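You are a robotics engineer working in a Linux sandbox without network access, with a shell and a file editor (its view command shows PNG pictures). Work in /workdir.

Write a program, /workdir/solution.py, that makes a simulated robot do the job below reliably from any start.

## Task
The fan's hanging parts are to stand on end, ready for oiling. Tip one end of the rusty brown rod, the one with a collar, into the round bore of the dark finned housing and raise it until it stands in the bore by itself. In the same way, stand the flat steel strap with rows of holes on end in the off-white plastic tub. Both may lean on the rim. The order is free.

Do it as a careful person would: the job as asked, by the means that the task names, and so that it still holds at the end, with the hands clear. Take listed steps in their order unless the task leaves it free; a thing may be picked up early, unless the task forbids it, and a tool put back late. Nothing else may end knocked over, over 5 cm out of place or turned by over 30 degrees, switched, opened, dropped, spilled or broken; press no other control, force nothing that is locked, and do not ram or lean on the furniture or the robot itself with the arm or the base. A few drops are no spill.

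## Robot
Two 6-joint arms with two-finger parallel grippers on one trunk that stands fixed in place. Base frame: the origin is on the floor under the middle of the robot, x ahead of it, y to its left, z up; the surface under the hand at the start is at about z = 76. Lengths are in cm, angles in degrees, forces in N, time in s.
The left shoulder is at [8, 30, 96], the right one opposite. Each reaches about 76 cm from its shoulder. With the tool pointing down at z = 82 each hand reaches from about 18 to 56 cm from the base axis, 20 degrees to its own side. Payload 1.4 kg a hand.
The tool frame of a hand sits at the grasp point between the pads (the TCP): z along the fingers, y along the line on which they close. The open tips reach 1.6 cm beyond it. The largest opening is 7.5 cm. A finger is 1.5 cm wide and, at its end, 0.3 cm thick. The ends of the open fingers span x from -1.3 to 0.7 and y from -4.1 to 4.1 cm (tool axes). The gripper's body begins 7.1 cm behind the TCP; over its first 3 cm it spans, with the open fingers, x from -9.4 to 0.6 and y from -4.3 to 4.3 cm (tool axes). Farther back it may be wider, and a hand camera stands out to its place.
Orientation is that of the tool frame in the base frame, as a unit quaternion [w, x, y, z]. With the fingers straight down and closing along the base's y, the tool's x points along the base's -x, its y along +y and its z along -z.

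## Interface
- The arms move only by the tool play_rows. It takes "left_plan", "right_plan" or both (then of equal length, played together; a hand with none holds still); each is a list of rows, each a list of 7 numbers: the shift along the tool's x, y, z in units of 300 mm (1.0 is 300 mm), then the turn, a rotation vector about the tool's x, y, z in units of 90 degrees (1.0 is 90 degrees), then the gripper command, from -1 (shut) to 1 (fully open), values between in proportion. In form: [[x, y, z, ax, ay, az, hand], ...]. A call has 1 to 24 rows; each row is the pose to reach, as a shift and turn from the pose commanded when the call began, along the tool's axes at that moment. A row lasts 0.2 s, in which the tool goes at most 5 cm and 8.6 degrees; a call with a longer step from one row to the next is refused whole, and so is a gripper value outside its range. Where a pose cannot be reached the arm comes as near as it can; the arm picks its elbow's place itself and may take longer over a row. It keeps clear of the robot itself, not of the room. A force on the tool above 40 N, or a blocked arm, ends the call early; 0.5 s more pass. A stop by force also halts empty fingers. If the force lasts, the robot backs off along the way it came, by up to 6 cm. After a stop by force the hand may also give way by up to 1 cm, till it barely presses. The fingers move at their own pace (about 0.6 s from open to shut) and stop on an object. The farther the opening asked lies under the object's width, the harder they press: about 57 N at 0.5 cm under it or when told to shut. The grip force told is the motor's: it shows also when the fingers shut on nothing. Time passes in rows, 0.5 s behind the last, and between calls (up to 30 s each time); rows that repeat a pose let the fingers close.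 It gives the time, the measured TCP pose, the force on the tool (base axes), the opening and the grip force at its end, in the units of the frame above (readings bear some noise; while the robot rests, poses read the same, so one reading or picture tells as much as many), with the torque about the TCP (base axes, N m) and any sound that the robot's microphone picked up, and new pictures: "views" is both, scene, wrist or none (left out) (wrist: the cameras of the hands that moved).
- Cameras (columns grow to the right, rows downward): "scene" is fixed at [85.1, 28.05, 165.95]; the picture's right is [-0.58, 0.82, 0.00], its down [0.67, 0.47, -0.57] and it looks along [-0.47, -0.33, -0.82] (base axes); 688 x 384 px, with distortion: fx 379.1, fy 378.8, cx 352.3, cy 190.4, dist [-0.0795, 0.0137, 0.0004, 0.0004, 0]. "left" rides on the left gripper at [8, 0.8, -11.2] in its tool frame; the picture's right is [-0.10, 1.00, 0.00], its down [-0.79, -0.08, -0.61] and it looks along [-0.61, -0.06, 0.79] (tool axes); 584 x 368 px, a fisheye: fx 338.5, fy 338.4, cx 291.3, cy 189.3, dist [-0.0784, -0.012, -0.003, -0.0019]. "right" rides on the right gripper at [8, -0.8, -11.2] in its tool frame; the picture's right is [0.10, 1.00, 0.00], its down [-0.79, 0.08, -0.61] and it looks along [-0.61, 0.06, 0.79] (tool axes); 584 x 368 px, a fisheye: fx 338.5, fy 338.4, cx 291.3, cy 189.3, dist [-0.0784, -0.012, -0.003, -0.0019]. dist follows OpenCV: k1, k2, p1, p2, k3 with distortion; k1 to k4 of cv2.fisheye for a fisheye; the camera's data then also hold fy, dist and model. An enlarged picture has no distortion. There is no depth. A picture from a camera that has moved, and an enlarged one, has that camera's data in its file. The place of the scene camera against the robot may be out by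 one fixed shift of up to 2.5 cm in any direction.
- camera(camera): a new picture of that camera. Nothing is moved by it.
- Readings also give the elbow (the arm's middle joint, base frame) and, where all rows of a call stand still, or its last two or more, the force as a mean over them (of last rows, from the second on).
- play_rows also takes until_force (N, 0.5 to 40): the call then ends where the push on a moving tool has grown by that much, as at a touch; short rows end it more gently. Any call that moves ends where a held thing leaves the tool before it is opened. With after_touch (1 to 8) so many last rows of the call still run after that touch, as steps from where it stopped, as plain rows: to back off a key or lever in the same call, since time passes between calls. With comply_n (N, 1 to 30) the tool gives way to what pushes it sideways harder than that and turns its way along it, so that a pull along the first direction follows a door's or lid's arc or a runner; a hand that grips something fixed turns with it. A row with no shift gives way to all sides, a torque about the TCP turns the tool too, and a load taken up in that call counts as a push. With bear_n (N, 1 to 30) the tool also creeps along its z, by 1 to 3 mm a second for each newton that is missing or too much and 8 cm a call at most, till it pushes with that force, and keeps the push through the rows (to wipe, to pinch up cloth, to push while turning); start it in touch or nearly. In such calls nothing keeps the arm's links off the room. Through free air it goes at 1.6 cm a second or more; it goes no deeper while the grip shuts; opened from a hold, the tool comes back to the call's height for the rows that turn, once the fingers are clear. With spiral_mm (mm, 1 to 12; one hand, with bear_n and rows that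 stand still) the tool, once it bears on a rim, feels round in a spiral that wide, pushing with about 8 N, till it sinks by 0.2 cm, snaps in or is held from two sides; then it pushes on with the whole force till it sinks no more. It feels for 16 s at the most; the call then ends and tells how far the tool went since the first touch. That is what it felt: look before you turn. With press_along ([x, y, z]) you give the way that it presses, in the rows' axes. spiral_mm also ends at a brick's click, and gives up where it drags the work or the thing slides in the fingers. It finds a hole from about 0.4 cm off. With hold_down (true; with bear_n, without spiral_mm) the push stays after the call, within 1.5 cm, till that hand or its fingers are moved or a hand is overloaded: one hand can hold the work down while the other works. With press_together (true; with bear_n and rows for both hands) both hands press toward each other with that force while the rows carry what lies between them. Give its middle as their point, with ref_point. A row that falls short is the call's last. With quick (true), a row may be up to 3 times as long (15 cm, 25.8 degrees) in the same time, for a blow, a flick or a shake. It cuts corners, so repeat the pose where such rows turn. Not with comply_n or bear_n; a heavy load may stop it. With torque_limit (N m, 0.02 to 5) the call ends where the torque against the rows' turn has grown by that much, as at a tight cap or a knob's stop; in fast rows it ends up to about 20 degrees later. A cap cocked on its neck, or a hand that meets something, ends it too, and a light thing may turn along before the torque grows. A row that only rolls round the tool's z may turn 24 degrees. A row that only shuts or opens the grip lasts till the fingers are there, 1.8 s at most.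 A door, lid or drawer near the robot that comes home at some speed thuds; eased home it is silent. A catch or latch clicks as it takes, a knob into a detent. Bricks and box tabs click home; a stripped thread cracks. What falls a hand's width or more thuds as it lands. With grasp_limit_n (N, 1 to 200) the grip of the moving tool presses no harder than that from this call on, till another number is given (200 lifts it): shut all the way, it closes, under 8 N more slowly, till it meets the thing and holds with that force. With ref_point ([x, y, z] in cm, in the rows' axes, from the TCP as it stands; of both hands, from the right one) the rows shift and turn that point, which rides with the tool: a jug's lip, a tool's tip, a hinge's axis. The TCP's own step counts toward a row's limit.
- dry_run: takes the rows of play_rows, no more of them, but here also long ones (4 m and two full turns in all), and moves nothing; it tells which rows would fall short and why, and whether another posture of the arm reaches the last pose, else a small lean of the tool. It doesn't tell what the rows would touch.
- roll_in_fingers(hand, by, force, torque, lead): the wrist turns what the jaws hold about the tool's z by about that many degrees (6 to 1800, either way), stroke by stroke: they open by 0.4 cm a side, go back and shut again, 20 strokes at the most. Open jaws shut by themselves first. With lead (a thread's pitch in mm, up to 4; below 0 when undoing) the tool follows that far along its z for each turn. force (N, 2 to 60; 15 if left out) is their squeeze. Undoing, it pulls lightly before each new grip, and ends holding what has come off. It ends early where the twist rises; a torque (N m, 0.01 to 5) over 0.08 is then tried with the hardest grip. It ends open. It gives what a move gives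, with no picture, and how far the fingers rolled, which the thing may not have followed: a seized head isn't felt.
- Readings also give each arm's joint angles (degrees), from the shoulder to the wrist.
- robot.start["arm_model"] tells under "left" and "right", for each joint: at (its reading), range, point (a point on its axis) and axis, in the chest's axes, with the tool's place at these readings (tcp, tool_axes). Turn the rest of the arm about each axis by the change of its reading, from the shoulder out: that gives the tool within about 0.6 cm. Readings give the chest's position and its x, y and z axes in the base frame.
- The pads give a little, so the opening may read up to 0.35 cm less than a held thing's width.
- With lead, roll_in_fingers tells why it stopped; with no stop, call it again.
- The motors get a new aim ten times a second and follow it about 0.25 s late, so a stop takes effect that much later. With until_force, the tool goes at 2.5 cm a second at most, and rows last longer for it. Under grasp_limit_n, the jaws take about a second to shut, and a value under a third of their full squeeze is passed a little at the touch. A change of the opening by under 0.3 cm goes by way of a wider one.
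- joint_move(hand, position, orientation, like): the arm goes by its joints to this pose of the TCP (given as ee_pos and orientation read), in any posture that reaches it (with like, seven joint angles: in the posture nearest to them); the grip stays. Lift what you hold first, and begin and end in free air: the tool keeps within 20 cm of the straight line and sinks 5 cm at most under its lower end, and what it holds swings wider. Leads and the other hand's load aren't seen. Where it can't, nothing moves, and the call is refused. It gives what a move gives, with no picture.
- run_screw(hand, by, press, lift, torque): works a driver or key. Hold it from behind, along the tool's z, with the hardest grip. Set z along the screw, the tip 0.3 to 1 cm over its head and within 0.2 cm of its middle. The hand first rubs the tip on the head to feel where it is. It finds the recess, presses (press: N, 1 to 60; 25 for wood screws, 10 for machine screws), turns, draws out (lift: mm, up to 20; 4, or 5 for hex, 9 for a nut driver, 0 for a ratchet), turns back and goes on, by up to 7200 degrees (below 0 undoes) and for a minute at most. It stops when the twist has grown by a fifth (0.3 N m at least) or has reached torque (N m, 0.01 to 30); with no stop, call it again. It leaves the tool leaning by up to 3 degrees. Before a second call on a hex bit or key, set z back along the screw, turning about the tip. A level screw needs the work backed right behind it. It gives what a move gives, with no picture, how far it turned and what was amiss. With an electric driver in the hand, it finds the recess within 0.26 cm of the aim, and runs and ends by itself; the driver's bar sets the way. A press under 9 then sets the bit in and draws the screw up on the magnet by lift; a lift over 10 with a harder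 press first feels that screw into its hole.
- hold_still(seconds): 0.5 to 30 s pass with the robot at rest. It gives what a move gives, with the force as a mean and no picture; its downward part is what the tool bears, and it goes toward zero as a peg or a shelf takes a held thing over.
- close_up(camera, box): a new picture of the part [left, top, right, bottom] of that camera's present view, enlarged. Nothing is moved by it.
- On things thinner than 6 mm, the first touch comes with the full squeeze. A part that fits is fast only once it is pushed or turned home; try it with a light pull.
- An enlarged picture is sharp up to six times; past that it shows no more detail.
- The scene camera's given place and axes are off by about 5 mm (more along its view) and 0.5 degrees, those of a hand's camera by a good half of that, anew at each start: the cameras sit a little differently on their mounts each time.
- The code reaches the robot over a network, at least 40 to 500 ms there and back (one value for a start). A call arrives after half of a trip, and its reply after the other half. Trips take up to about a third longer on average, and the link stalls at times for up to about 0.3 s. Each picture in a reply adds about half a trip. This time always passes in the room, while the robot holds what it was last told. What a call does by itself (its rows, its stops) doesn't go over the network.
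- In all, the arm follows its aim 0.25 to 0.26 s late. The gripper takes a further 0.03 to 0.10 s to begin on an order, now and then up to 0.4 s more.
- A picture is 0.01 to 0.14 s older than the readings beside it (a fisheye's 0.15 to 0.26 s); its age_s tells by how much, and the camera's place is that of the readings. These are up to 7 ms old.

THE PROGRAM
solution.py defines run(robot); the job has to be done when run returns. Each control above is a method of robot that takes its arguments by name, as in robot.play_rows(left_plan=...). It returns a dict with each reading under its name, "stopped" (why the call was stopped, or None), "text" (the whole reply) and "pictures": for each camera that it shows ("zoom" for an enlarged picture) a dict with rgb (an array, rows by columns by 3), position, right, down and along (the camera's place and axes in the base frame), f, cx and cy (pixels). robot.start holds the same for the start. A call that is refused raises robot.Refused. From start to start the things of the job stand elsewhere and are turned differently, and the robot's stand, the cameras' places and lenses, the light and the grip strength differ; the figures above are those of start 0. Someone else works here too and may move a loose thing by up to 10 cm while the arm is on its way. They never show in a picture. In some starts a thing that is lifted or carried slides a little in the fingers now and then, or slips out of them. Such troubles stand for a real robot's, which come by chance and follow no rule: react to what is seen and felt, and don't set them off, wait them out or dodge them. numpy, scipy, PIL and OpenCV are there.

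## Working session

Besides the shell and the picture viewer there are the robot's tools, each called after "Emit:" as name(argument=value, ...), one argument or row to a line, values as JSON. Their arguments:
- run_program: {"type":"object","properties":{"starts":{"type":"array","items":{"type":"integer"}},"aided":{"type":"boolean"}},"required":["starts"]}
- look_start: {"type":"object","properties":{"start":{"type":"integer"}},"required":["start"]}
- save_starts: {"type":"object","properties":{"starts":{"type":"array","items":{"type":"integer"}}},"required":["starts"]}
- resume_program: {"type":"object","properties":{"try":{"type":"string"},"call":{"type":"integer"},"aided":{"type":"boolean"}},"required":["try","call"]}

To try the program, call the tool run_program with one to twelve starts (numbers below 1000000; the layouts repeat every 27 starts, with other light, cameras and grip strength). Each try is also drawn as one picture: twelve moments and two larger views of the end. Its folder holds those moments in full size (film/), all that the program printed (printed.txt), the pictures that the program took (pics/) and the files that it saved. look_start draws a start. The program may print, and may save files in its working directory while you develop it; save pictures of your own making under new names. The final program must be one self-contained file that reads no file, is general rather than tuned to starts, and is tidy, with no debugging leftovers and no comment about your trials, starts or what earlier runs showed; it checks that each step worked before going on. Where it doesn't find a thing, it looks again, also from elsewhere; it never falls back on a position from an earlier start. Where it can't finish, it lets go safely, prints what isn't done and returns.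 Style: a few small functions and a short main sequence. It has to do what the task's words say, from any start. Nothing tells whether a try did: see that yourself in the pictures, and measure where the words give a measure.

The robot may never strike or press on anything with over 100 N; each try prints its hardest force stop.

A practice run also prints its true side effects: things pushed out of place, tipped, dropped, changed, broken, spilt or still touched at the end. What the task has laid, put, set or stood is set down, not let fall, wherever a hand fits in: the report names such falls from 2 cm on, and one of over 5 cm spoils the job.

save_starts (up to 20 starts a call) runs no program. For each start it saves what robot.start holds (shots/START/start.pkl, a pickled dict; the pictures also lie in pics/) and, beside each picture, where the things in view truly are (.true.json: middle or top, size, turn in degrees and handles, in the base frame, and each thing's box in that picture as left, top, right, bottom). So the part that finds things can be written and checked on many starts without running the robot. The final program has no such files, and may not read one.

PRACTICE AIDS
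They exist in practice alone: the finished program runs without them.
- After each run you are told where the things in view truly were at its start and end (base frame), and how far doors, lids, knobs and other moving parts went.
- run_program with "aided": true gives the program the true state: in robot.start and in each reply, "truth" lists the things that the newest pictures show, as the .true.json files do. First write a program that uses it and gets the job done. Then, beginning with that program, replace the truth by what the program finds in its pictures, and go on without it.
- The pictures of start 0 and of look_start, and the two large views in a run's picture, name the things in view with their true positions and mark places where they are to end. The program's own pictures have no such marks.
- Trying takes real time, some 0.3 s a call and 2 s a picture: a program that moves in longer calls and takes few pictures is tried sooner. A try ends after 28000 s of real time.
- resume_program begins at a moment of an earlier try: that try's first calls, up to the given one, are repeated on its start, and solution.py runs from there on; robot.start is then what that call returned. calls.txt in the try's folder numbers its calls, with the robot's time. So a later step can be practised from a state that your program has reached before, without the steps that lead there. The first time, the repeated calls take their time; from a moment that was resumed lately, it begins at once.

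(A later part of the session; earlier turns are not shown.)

View /workdir/pics/sheet0.png

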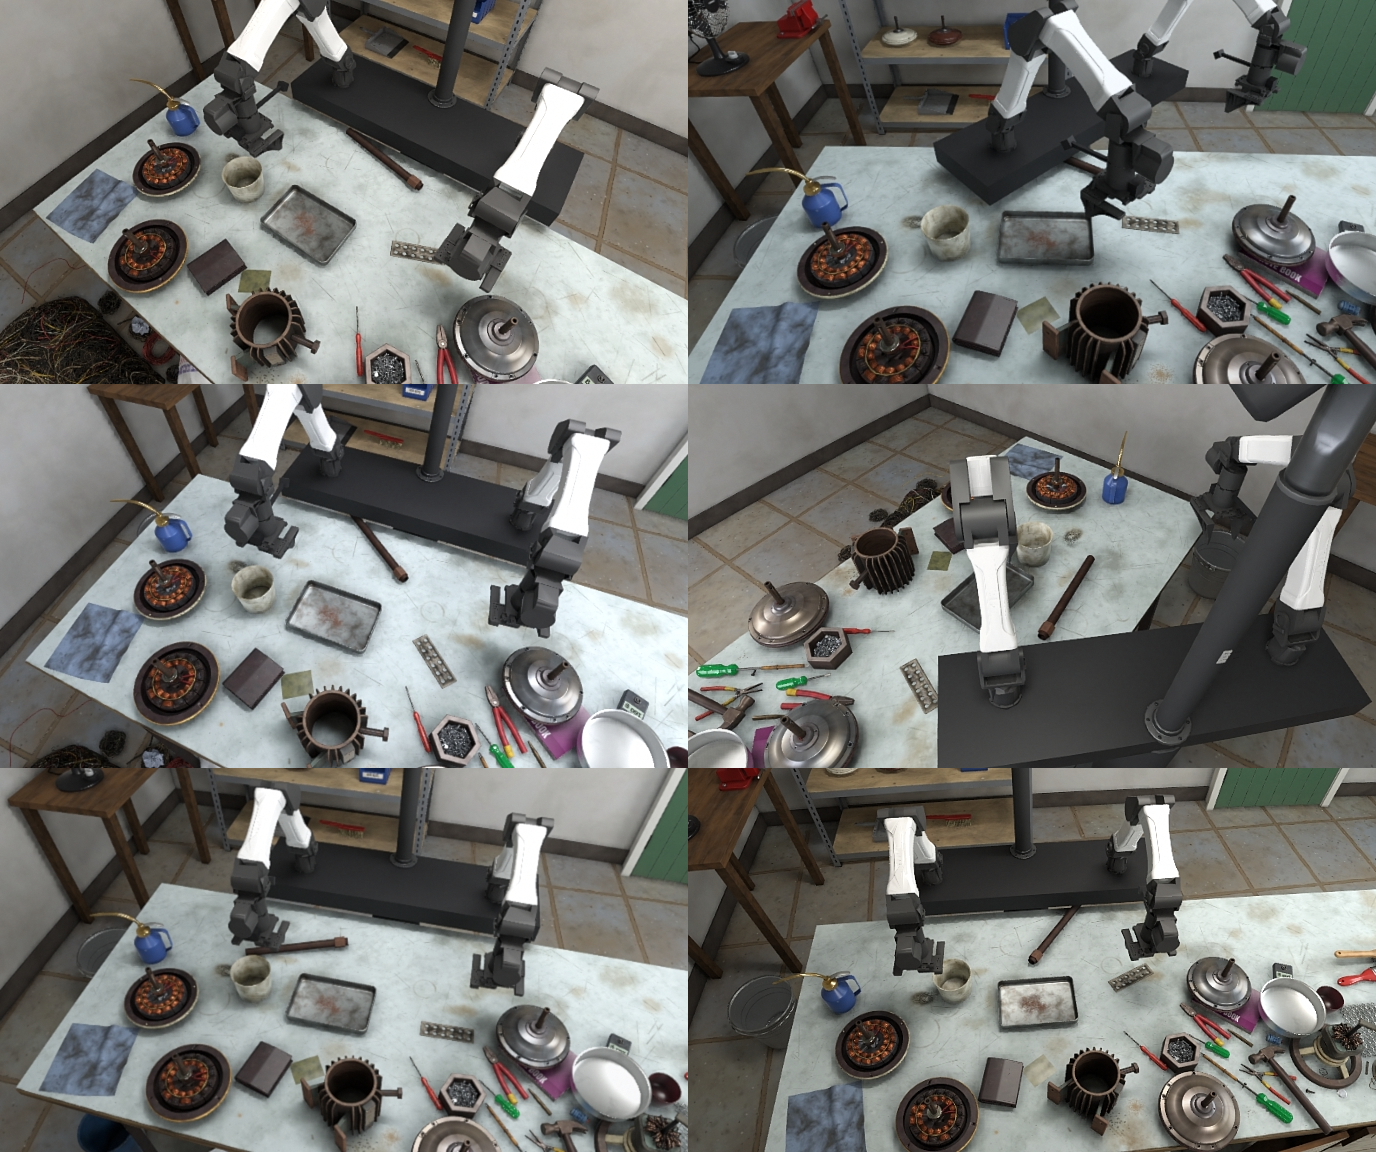

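View /workdir/pics/sheet1.png

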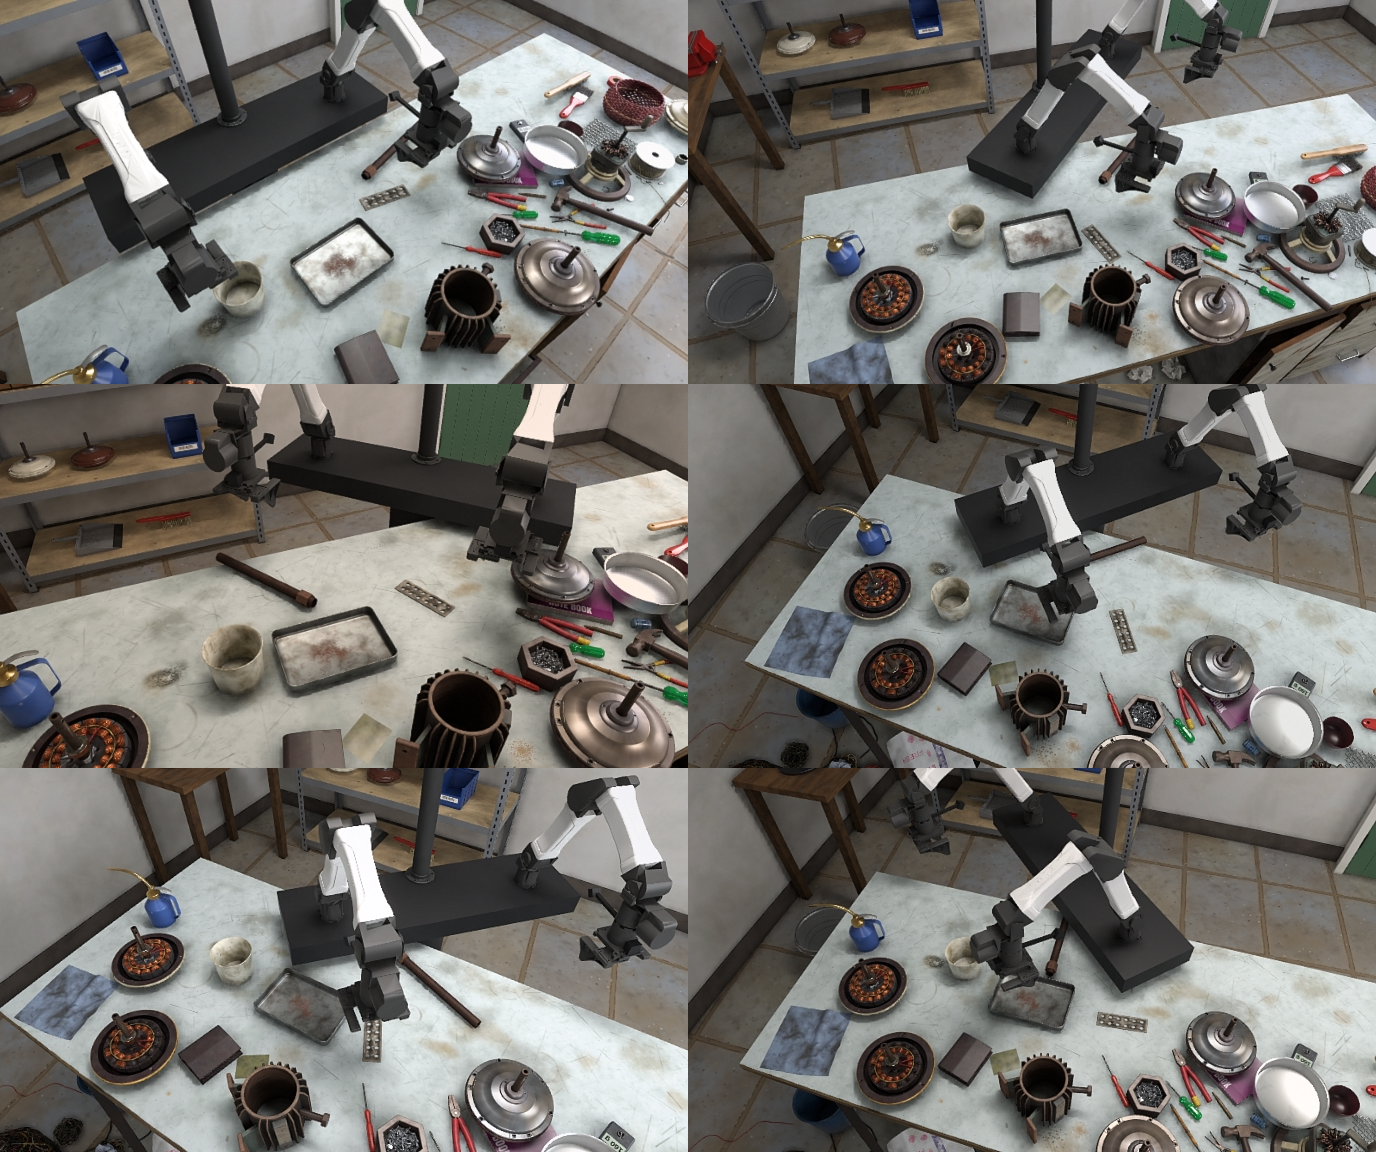

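View /workdir/pics/sheet2.png

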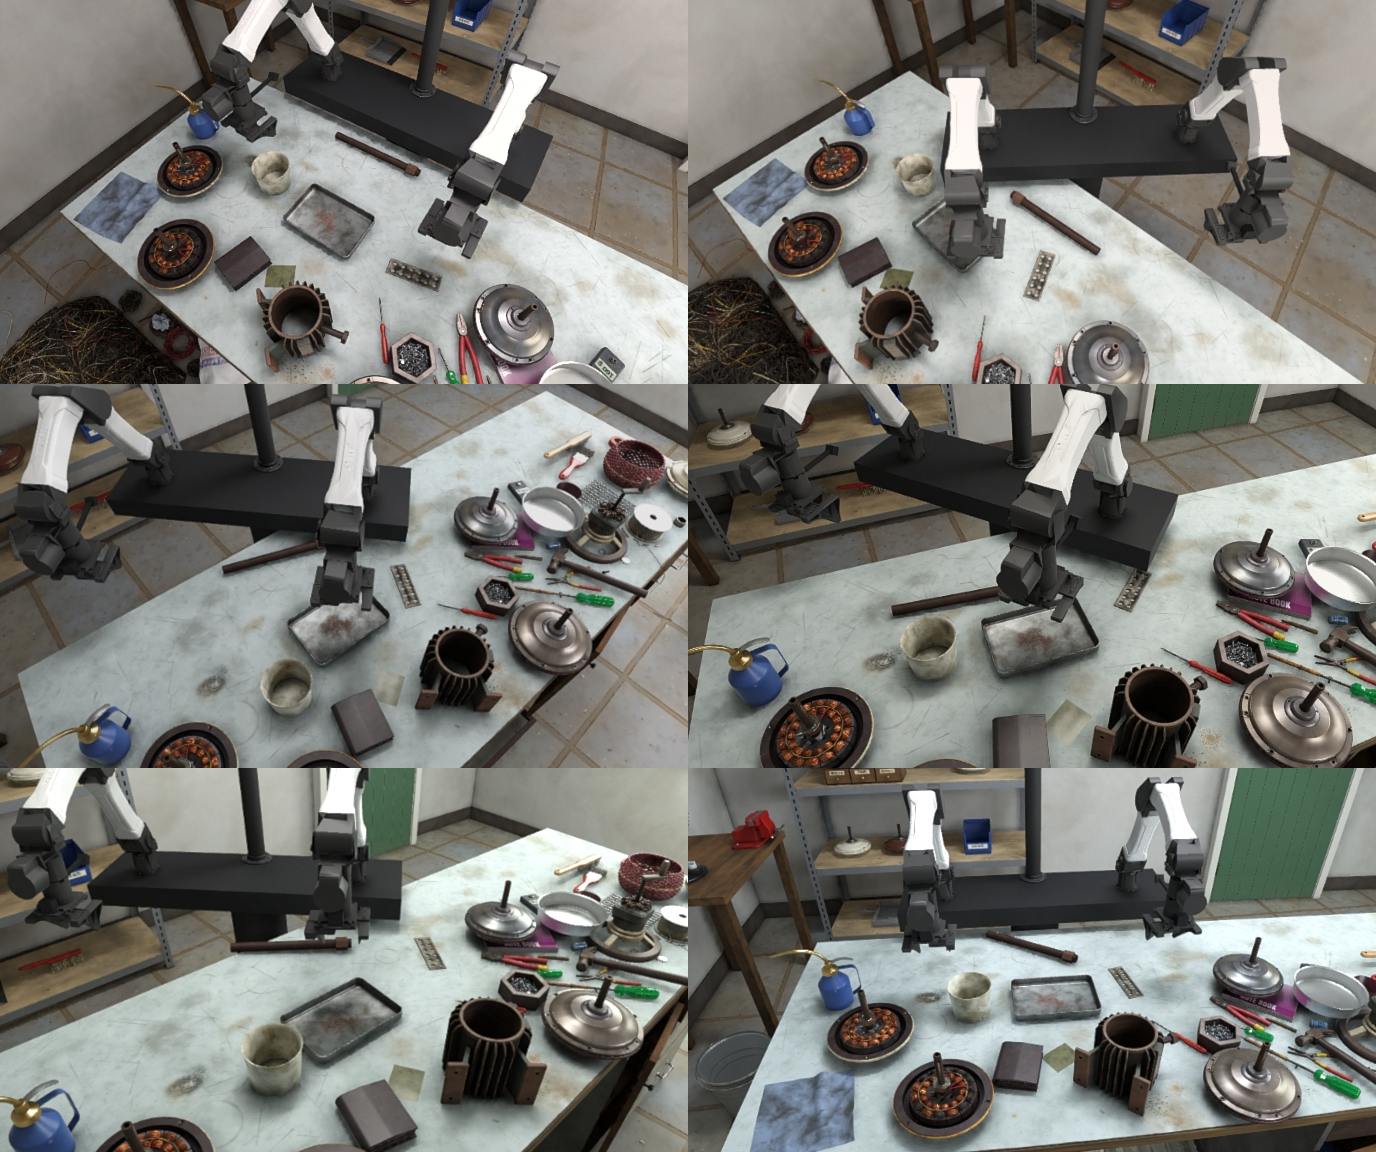

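View /workdir/pics/sheet3.png

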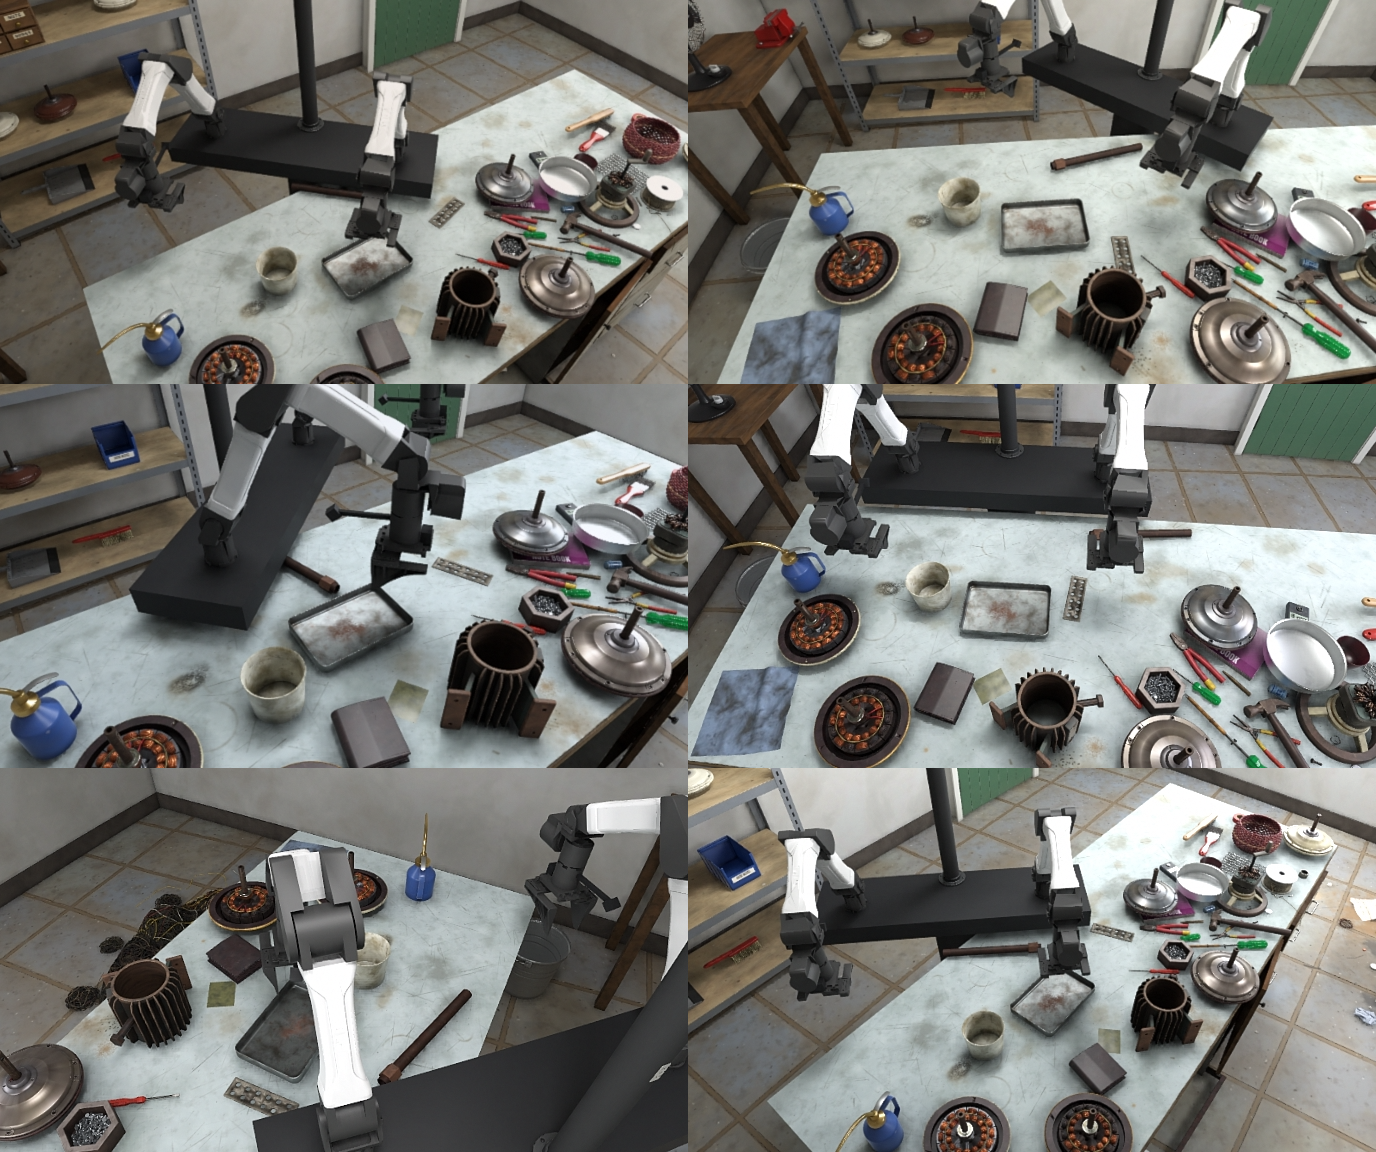

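View /workdir/pics/sheet4.png

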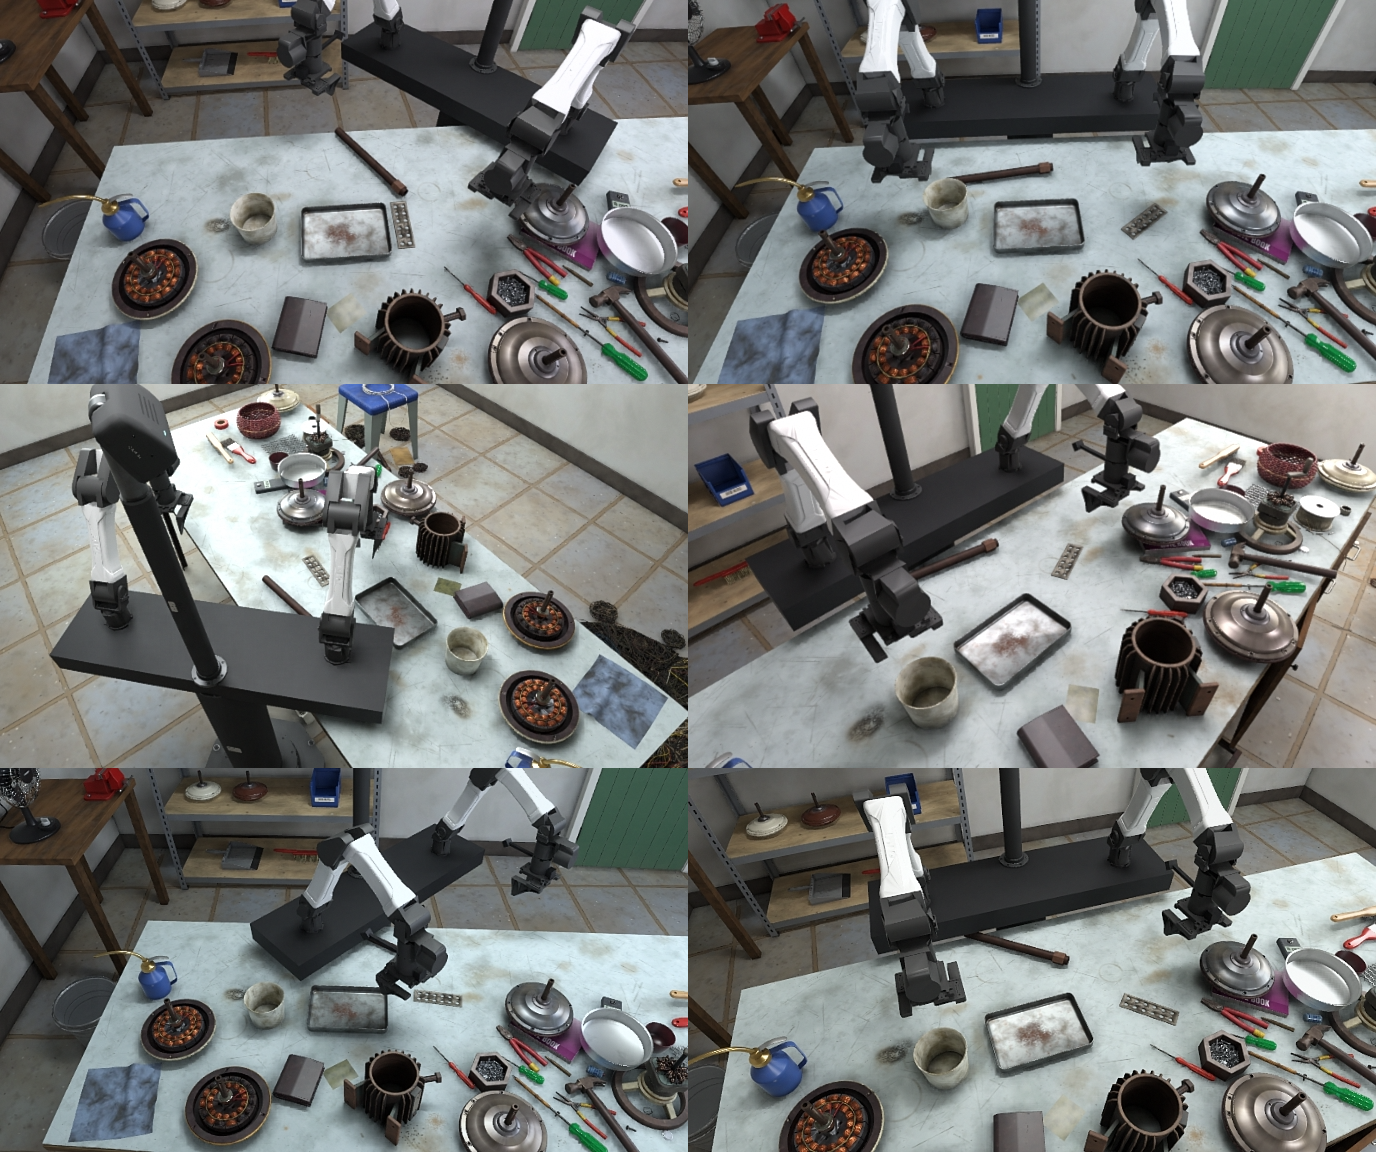

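```bash
cd /workdir && cat > solution.py <<'E'
import numpy as np, pickle, os, time
def run(robot):
    print(os.getcwd(), os.listdir('.'), [a for a in dir(robot) if not a.startswith('_')])
    print(robot.start.keys())
    T={t['name']:t for t in robot.start['truth']} if isinstance(robot.start.get('truth'),list) else robot.start.get('truth')
    print(str(T)[:600])
    for b in [[205,270,335,384],[200,140,290,215],[380,225,460,280],[335,115,435,200],[410,170,550,300],[180,40,320,170]]:
        r=robot.close_up(camera='scene',box=b)
        p=r['pictures']['zoom']
        print(b,{k:(v if k!='rgb' else v.shape) for k,v in p.items()}, list(r.keys()), r['text'][:300])
    r=robot.close_up(camera='left',box=[70,30,240,190])
    p=r['pictures']['zoom']
    print({k:(v if k!='rgb' else v.shape) for k,v in p.items()})
    r=robot.dry_run(left_plan=[[0.5,0,0,0,0,0,1],[0.9,0,0,0,0,0,1],[-1.2,0,0,0,0,0,1]])
    print(r)
    r=robot.play_rows(left_plan=[[0,0,-0.1*i,0,0,0,1] for i in range(1,4)],views='both')
    print({k:v for k,v in r.items() if k not in('pictures','truth')})
E
```

```text
(no output)
```

Emit:
run_program(
  starts=[0],
  aided=true,
)

```text
start 0: the program ran to its end; ended at 7 s after 9 calls; force stops 0; side effects: none; picture: runs/003_start0/film.png
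truly, at the start (base frame, cm): short rusty down-rod middle [19.7, -5.8, 77.5], turned -103.0 degrees; bore of the finned housing top [77.0, 1.5, 75.9], turned 90.0 degrees; slotted strap middle [40.5, 18.0, 76.2], turned 23.0 degrees; plastic tub middle [50.7, -31.4, 80.3], turned -108.0 degrees; grey fan top cover middle [50.8, 42.2, 83.3], turned 130.0 degrees; grey fan stator middle [50.8, 42.2, 85.3], turned 130.0 degrees; grey fan bottom cover middle [50.8, 42.2, 79.4], turned 130.0 degrees; notebook middle [54.0, 45.9, 76.8], turned 50.0 degrees; combination pliers middle [60.1, 36.4, 76.7], turned -144.0 degrees; parts tray middle [50.0, -10.0, 77.2], turned 90.0 degrees; combination pliers handle middle [62.0, 35.7, 76.7], turned to 0.0 degrees (shut 0.0, open 32.0); hexagonal pot middle [69.3, 26.5, 78.0], turned 96.0 degrees; short screwdriver middle [67.4, 35.2, 77.0], turned -128.0 degrees; pin punch middle [66.0, 45.0, 76.4], turned -137.0 degrees; rewound fan stator middle [60.0, -55.0, 83.7], turned 160.0 degrees; rewound fan bottom cover middle [60.0, -55.0, 77.8], turned 160.0 degrees
truly, at the end (base frame, cm): short rusty down-rod middle [19.7, -5.8, 77.5], turned -103.0 degrees; bore of the finned housing top [77.0, 1.5, 75.9], turned 90.0 degrees; slotted strap middle [40.5, 18.0, 76.2], turned 23.0 degrees; plastic tub middle [50.7, -31.4, 80.3], turned -108.0 degrees; grey fan top cover middle [50.8, 42.2, 83.3], turned 130.0 degrees; grey fan stator middle [50.8, 42.2, 85.3], turned 130.0 degrees; grey fan bottom cover middle [50.8, 42.2, 79.4], turned 130.0 degrees; parts tray middle [50.0, -10.0, 77.2], turned 90.0 degrees; notebook middle [54.0, 45.9, 76.8], turned 50.0 degrees; combination pliers middle [60.1, 36.4, 76.7], turned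 -144.0 degrees; combination pliers handle middle [62.0, 35.7, 76.7], turned to 0.0 degrees (shut 0.0, open 32.0); rewound fan stator middle [60.0, -55.0, 83.7], turned 160.0 degrees; rewound fan bottom cover middle [60.0, -55.0, 77.8], turned 160.0 degrees; hexagonal pot middle [69.3, 26.5, 78.0], turned 96.0 degrees; leather wallet middle [72.8, -21.2, 77.4], turned 76.0 degrees; short screwdriver middle [67.4, 35.2, 77.0], turned -128.0 degrees
truly, parts that move: combination pliers handle turns from 0 (shut) to 32 (open) degrees: 0 at the start, 0 to 0 on the way, 0 at the end
ntre': [62.0, 35.7, 76.7], 'moves': 'turns', 'axis': [0.0, 0.0, -1.0], 'pivot': [57.4, 33.6, 76.6], 'now': 0.0, 'shut_open': [0.0, 32.0]}, {'name': 'hexagonal pot', 'centre': [69.3, 26.5, 78.0], 'size': [10.8, 9.4, 4.0], 'yaw': 96.0, 'tilt': 0, 'foot_top_z': [76.0, 80.0]}, {'name': 'short screwdriver', 'centre': [67.4, 35.2, 77.0], 'size': [12.3, 2.0, 2.0], 'yaw': -128.0, 'tilt': 0, 'foot_top_z': [76.0, 78.0]}, {'name': 'pin punch', 'centre': [66.0, 45.0, 76.4], 'size': [7.8, 1.0, 1.0], 'yaw': -137.0, 'tilt': 22, 'foot_top_z': [75.8, 77.1]}, {'name': 'rewound fan stator', 'centre': [60.0, -55.0, 83.7], 'size': [13.5, 13.5, 14.5], 'yaw': 160.0, 'tilt': 0, 'foot_top_z': [76.5, 91.0]}, {'name': 'rewound fan bottom cover', 'centre': [60.0, -55.0, 77.8], 'size': [20.0, 20.0, 3.6], 'yaw': 160.0, 'tilt': 0, 'foot_top_z': [76.0, 79.6]}], 'pictures': {}}
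{'stopped': None, 'text': "t: 6.6\nleft_ee_pos: [39.7, 30.04, 96.98]\nleft_orientation: [-0.007, 0.004, 1.0, 0.004]\nleft_contact_force: [3.4, -1.3, -1.9]\nleft_moment: [0.0, -0.08, -0.01]\nleft_gripper_width: 7.47\nleft_grasp_force: 0.0\nleft_joint angles: [0.2, 25.2, 0.0, 76.2, 79.5, 90.5, -0.2]\nleft_elbow: [19.22, 29.69, 119.83]\nright_ee_pos: [39.78, -30.34, 88.45]\nright_orientation: [0.002, 0.001, 1.0, -0.004]\nright_contact_force: [0.4, 0.2, 0.6]\nright_moment: [0.01, 0.01, -0.02]\nright_gripper_width: 7.5\nright_grasp_force: 0.1\nright_joint angles: [-0.3, 26.8, 0.0, 93.3, 59.8, 90.4, -0.3]\nright_elbow: [19.78, -30.38, 119.55]\nleft joints allow a turn about the tool's z of: [120.0, -120.0]\nchest position: [-0.01, -0.01, 96.0]\nchest axes: [[1.0, 0.0, 0.0], [0.0, 1.0, 0.0], [0.0, 0.0, 1.0]]", 't': 6.6, 'left_ee_pos': [39.7, 30.04, 96.98], 'left_orientation': [-0.007, 0.004, 1.0, 0.004], 'left_contact_force': [3.4, -1.3, -1.9], 'left_moment': [0.0, -0.08, -0.01], 'left_gripper_width': 7.47, 'left_grasp_force': 0.0, 'left_joint angles': [0.2, 25.2, 0.0, 76.2, 79.5, 90.5, -0.2], 'left_elbow': [19.22, 29.69, 119.83], 'right_ee_pos': [39.78, -30.34, 88.45], 'right_orientation': [0.002, 0.001, 1.0, -0.004], 'right_contact_force': [0.4, 0.2, 0.6], 'right_moment': [0.01, 0.01, -0.02], 'right_gripper_width': 7.5, 'right_grasp_force': 0.1, 'right_joint angles': [-0.3, 26.8, 0.0, 93.3, 59.8, 90.4, -0.3], 'right_elbow': [19.78, -30.38, 119.55], "left joints allow a turn about the tool's z of": [120.0, -120.0], 'chest position': [-0.01, -0.01, 96.0], 'chest axes': [[1.0, 0.0, 0.0], [0.0, 1.0, 0.0], [0.0, 0.0, 1.0]]}
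```

```bash
cd /workdir && ls -R runs/003_start0 | head -60; cat runs/003_start0/calls.txt; cut -c1-900 runs/003_start0/printed.txt | head -12
```

```text
runs/003_start0:
calls.txt
film
film.png
pics
printed.txt
solution.py

runs/003_start0/film:
00_0s.png
01_0s.png
02_5s.png
03_5s.png
04_5s.png
05_5s.png
06_7s.png
07_7s.png
08_7s.png
09_7s.png
10_7s.png
11_7s.png

runs/003_start0/pics:
000_left.json
000_left.png
000_right.json
000_right.png
000_scene.json
000_scene.png
001_zoom.json
001_zoom.png
002_zoom.json
002_zoom.png
003_zoom.json
003_zoom.png
004_zoom.json
004_zoom.png
005_zoom.json
005_zoom.png
006_zoom.json
006_zoom.png
007_zoom.json
007_zoom.png
010_left.json
010_left.png
010_scene.json
010_scene.png
1 0.3 s close_up
2 1.0 s close_up
3 1.6 s close_up
4 2.4 s close_up
5 3.0 s close_up
6 3.7 s close_up
7 4.3 s close_up
8 5.0 s dry_run
9 6.6 s play_rows
/workdir/runs/003_start0 ['.link', 'solution.py', 'printed.txt', 'pics'] ['Refused', 'start']
dict_keys(['stopped', 'text', 't', 'left_ee_pos', 'left_orientation', 'left_contact_force', 'left_moment', 'left_gripper_width', 'left_grasp_force', 'left_joint angles', 'left_elbow', 'right_ee_pos', 'right_orientation', 'right_contact_force', 'right_moment', 'right_gripper_width', 'right_grasp_force', 'right_joint angles', 'right_elbow', 'chest position', 'chest axes', 'truth', 'pictures', 'arm_model'])
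{'short rusty down-rod': {'name': 'short rusty down-rod', 'centre': [19.7, -5.8, 77.5], 'size': [30.4, 2.9, 3.4], 'yaw': -103.0, 'tilt': 1, 'foot_top_z': [75.5, 79.5]}, 'bore of the finned housing': {'name': 'bore of the finned housing', 'top': [77.0, 1.5, 75.9], 'size': [6.8, 6.8], 'yaw': 90.0}, 'slotted strap': {'name': 'slotted strap', 'centre': [40.5, 18.0, 76.2], 'size': [4.4, 14.0, 0.4], 'yaw': 23.0, 'tilt': 0, 'foot_top_z': [76.0, 76.4]}, 'plastic tub': {'name': 'plastic tub', 'centre': [50.7, -31.4, 80.3], 'size': [10.8, 10.5, 8.7], 'yaw': -108.0, 'tilt': 0, 'foot_top_z': [76.0, 84.7]}
[205, 270, 335, 384] {'position': array([ 85.1 ,  28.05, 165.95]), 'right': array([-0.5763,  0.8172,  0.    ]), 'down': array([ 0.6694,  0.4721, -0.5736]), 'along': array([-0.4687, -0.3305, -0.8192]), 'f': 1205.0, 'cx': 613.4, 'cy': -254.0, 'age_s': 0.034, 'rgb': (382, 688, 3)} ['stopped', 'text', '3.18 times; it has an f, cx and cy of its own', 'truth', 'pictures'] 3.18 times; it has an f, cx and cy of its own
[200, 140, 290, 215] {'position': array([ 85.1 ,  28.05, 165.95]), 'right': array([-0.5763,  0.8172,  0.    ]), 'down': array([ 0.6694,  0.4721, -0.5736]), 'along': array([-0.4687, -0.3305, -0.8192]), 'f': 1903.5, 'cx': 888.8, 'cy': 257.1, 'age_s': 0.024, 'rgb': (382, 688, 3)} ['stopped', 'text', '5.02 times; it has an f, cx and cy of its own', 'truth', 'pictures'] 5.02 times; it has an f, cx and cy of its own
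[380, 225, 460, 280] {'position': array([ 85.1 ,  28.05, 165.95]), 'right': array([-0.5763,  0.8172,  0.    ]), 'down': array([ 0.6694,  0.4721, -0.5736]), 'along': array([-0.4687, -0.3305, -0.8192]), 'f': 2592.0, 'cx': -122.8, 'cy': -237.3, 'age_s': 0.018, 'rgb': (382, 688, 3)} ['stopped', 'text', '6.84 times; it has an f, cx and cy of its own', 'truth', 'pictures'] 6.84 times; it has an f, cx and cy of its own
[335, 115, 435, 200] {'position': array([ 85.1 ,  28.05, 165.95]), 'right': array([-0.5763,  0.8172,  0.    ]), 'down': array([ 0.6694,  0.4721, -0.5736]), 'along': array([-0.4687, -0.3305, -0.8192]), 'f': 1691.8, 'cx': 196.9, 'cy': 339.2, 'age_s': 0.015, 'rgb': (382, 688, 3)} ['stopped', 'text', '4.46 times; it has an f, cx and cy of its own', 'truth', 'pictures'] 4.46 times; it has an f, cx and cy of its own
[410, 170, 550, 300] {'position': array([ 85.1 ,  28.05, 165.95]), 'right': array([-0.5763,  0.8172,  0.    ]), 'down': array([ 0.6694,  0.4721, -0.5736]), 'along': array([-0.4687, -0.3305, -0.8192]), 'f': 1084.2, 'cx': -29.3, 'cy': 59.8, 'age_s': 0.042, 'rgb': (382, 688, 3)} ['stopped', 'text', '2.86 times; it has an f, cx and cy of its own', 'truth', 'pictures'] 2.86 times; it has an f, cx and cy of its own
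[180, 40, 320, 170] {'position': array([ 85.1 ,  28.05, 165.95]), 'right': array([-0.5763,  0.8172,  0.    ]), 'down': array([ 0.6694,  0.4721, -0.5736]), 'along': array([-0.4687, -0.3305, -0.8192]), 'f': 1075.6, 'cx': 641.7, 'cy': 440.0, 'age_s': 0.046, 'rgb': (382, 688, 3)} ['stopped', 'text', '2.84 times; it has an f, cx and cy of its own', 'truth', 'pictures'] 2.84 times; it has an f, cx and cy of its own
{'position': array([31.8 , 30.77, 99.56]), 'right': array([0.1084, 0.9941, 0.0086]), 'down': array([ 0.7852, -0.091 ,  0.6126]), 'along': array([ 0.6098, -0.0596, -0.7903]), 'f': 733.5, 'cx': 695.9, 'cy': 541.5, 'age_s': 0.219, 'rgb': (584, 584, 3)}
{'stopped': None, 'text': "left hand would fall short: row 2, 3 (row 2: the arm would meet the robot's body; short by 9.4 cm and 0.0 degrees; no clear posture reaches the last pose from here)", 'left hand would fall short': "row 2, 3 (row 2: the arm would meet the robot's body; short by 9.4 cm and 0.0 degrees; no clear posture reaches the last pose from here)", 'truth': [{'name': 'short rusty down-rod', 'centre': [19.7, -5.8, 77.5], 'size': [30.4, 2.9, 3.4], 'yaw': -103.0, 'tilt': 1, 'foot_top_z': [75.5, 79.5]}, {'name': 'bore of the finned housing', 'top': [77.0, 1.5, 75.9], 'size': [6.8, 6.8], 'yaw': 90.0}, {'name': 'slotted strap', 'centre': [40.5, 18.0, 76.2], 'size': [4.4, 14.0, 0.4], 'yaw': 23.0, 'tilt': 0, 'foot_top_z': [76.0, 76.4]}, {'name': 'plastic tub', 'centre': [50.7, -31.4, 80.3], 'size': [10.8, 10.5, 8.7], 'yaw': -108.0, 'tilt': 0, 'foot_top_z': [76.0, 84.7]}, {'name': 'g
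{'stopped': None, 'text': "t: 6.6\nleft_ee_pos: [39.7, 30.04, 96.98]\nleft_orientation: [-0.007, 0.004, 1.0, 0.004]\nleft_contact_force: [3.4, -1.3, -1.9]\nleft_moment: [0.0, -0.08, -0.01]\nleft_gripper_width: 7.47\nleft_grasp_force: 0.0\nleft_joint angles: [0.2, 25.2, 0.0, 76.2, 79.5, 90.5, -0.2]\nleft_elbow: [19.22, 29.69, 119.83]\nright_ee_pos: [39.78, -30.34, 88.45]\nright_orientation: [0.002, 0.001, 1.0, -0.004]\nright_contact_force: [0.4, 0.2, 0.6]\nright_moment: [0.01, 0.01, -0.02]\nright_gripper_width: 7.5\nright_grasp_force: 0.1\nright_joint angles: [-0.3, 26.8, 0.0, 93.3, 59.8, 90.4, -0.3]\nright_elbow: [19.78, -30.38, 119.55]\nleft joints allow a turn about the tool's z of: [120.0, -120.0]\nchest position: [-0.01, -0.01, 96.0]\nchest axes: [[1.0, 0.0, 0.0], [0.0, 1.0, 0.0], [0.0, 0.0, 1.0]]", 't': 6.6, 'left_ee_pos': [39.7, 30.04, 96.98], 'left_orientation': [-0.007, 0.004, 1.
```

```bash
cd /workdir && cat > mk.py <<'E'
import sys
from PIL import Image
def sheet(files,out,cols=2,scale=1):
    ims=[Image.open(f).convert('RGB') for f in files]
    ims=[i.resize((int(i.width*scale),int(i.height*scale)),Image.LANCZOS) for i in ims]
    w=max(i.width for i in ims);h=max(i.height for i in ims)
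    rows=(len(ims)+cols-1)//cols
    S=Image.new('RGB',(w*cols,h*rows))
    for k,i in enumerate(ims): S.paste(i,((k%cols)*w,(k//cols)*h))
    S.save(out)
if __name__=='__main__':
    sheet(sys.argv[4:],sys.argv[1],int(sys.argv[2]),float(sys.argv[3]))
E
python3 mk.py pics/a.png 2 1 runs/003_start0/pics/00[1-6]_zoom.png; python3 mk.py pics/b.png 2 1 runs/003_start0/pics/007_zoom.png runs/003_start0/pics/010_left.png
```

```text
(no output)
```

View /workdir/pics/a.png

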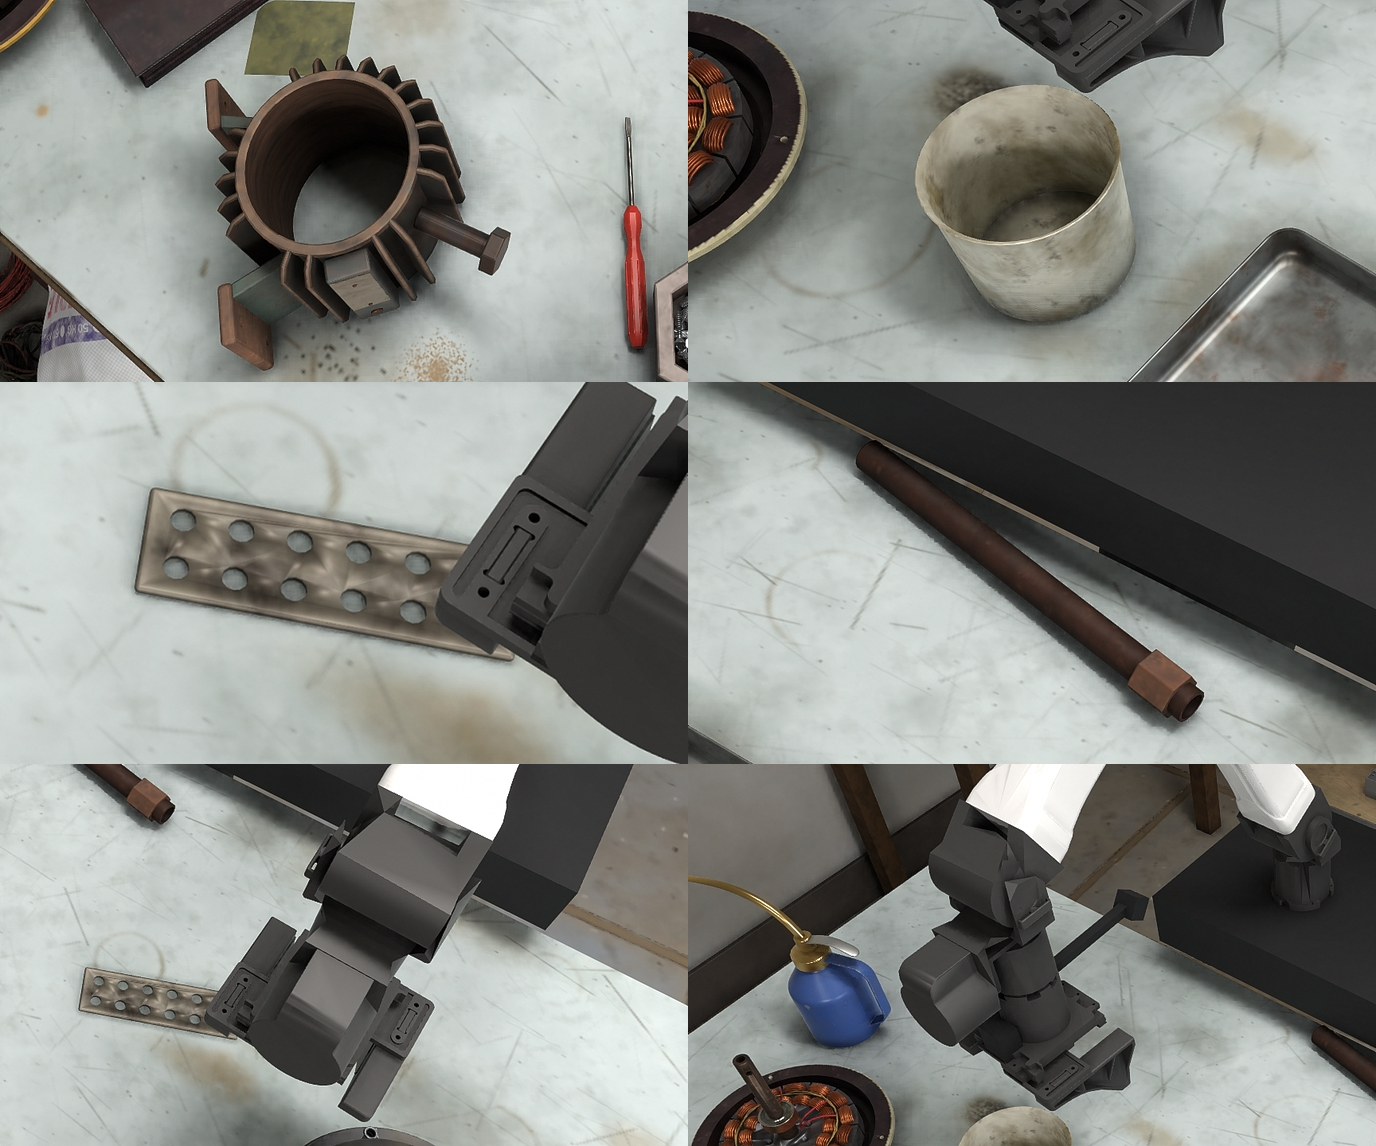

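View /workdir/pics/b.png

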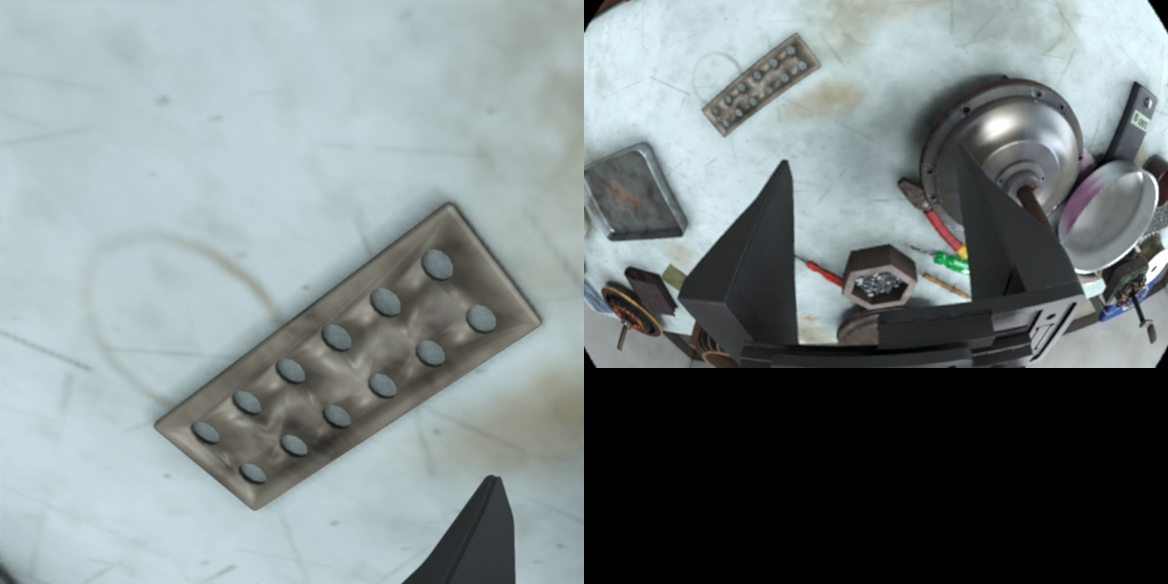

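```bash
mkdir -p /workdir/dev && cd /workdir/dev && cat > lib.py <<'E'
import numpy as np, cv2, pickle, json
from scipy.spatial.transform import Rotation as Rot
def load(s):
    d=pickle.load(open(f'/workdir/shots/{s}/start.pkl','rb'))
    T={}
    for c in ['scene','left','right']:
        for t in json.load(open(f'/workdir/shots/{s}/pics/000_{c}.true.json'))['things']: T.setdefault(t['name'],t)
    if 'bore of the finned housing' not in T:
        for s2 in range(s%27,200,27):
            try:
                for c in ['scene','left','right']:
                    for t in json.load(open(f'/workdir/shots/{s2}/pics/000_{c}.true.json'))['things']:
                        if t['name'].startswith('bore'): T.setdefault(t['name'],t)
            except FileNotFoundError: pass
    return d,T
def loadpic(path):
    p=json.load(open(path+'.json'))
    p={k:(np.array(v) if isinstance(v,list) else v) for k,v in p.items()}
    p['rgb']=cv2.imread(path+'.png')[:,:,::-1].copy()
    return p
def axes(p): return np.array([p['right'],p['down'],p['along']],float)
def project(p,X):
    c=(np.asarray(X,float)-p['position'])@axes(p).T
    z=np.maximum(c[...,2],1e-3)
    x,y=c[...,0]/z,c[...,1]/z
    m=p.get('model')
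    if m=='fisheye':
        r=np.hypot(c[...,0],c[...,1])+1e-9;th=np.arctan2(r,c[...,2]);k=p['dist'];t2=th*th
        s=th*(1+t2*(k[0]+t2*(k[1]+t2*(k[2]+t2*k[3]))))/r
        x,y=c[...,0]*s,c[...,1]*s
    elif m=='radial':
        k=p['dist'];r2=x*x+y*y;s=1+r2*(k[0]+r2*(k[1]+r2*k[4]))
        x,y=x*s+2*k[2]*x*y+k[3]*(r2+2*x*x),y*s+k[2]*(r2+2*y*y)+2*k[3]*x*y
    return np.stack([p['f']*x+p['cx'],p.get('fy',p['f'])*y+p['cy']],-1)
def rays(p,uv):
    uv=np.asarray(uv,float).reshape(-1,1,2)
    K=np.array([[p['f'],0,p['cx']],[0,p.get('fy',p['f']),p['cy']],[0,0,1]])
    m=p.get('model')
    if m=='fisheye': n=cv2.fisheye.undistortPoints(uv,K,np.array(p['dist'],float))
    else: n=cv2.undistortPoints(uv,K,np.array(p['dist'],float) if m else None)
    n=n.reshape(-1,2);d=np.c_[n,np.ones(len(n))]@axes(p)
    return d/np.linalg.norm(d,axis=1,keepdims=True)
def onplane(p,uv,z):
    d=rays(p,uv);return p['position']+d*((z-p['position'][2])/d[:,2])[:,None]
def ortho(p,z,x0,x1,y0,y1,res):
    X,Y=np.meshgrid(np.arange(x0,x1,res),np.arange(y0,y1,res))
    uv=project(p,np.stack([X,Y,np.full_like(X,z)],-1)).astype(np.float32)
    return cv2.remap(p['rgb'],uv[...,0],uv[...,1],cv2.INTER_LINEAR)
def save(name,img): cv2.imwrite('/workdir/pics/'+name,img[:,:,::-1] if img.ndim==3 else img)
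E
cat > m1.py <<'E'
from lib import *
# housing crops rectified at several heights; strap at table height
rows=[]
for s in [0,1,8,16,20,22]:
    d,T=load(s);p=d['pictures']['scene'];b=T['bore of the finned housing']['top'];st=T['slotted strap']['centre'];tb=T['plastic tub']['centre']
    row=[]
    for c,z in [(st,76.4),(tb,84.7),(b,88),(b,89),(b,90),(b,91)]:
        o=ortho(p,z,c[0]-10,c[0]+10,c[1]-10,c[1]+10,0.1).copy()
        cv2.circle(o,(100,100),53,(0,255,0),1);cv2.drawMarker(o,(100,100),(255,0,0))
        row.append(o)
    rows.append(np.hstack(row))
save('a.png',np.vstack(rows))
E
python3 m1.py
```

```text
Traceback (most recent call last):
  File "/workdir/dev/m1.py", line 11, in <module>
    rows.append(np.hstack(row))
                ~~~~~~~~~^^^^^
ValueError: all the input array dimensions except for the concatenation axis must match exactly, but along dimension 0, the array at index 0 has size 200 and the array at index 1 has size 201
```

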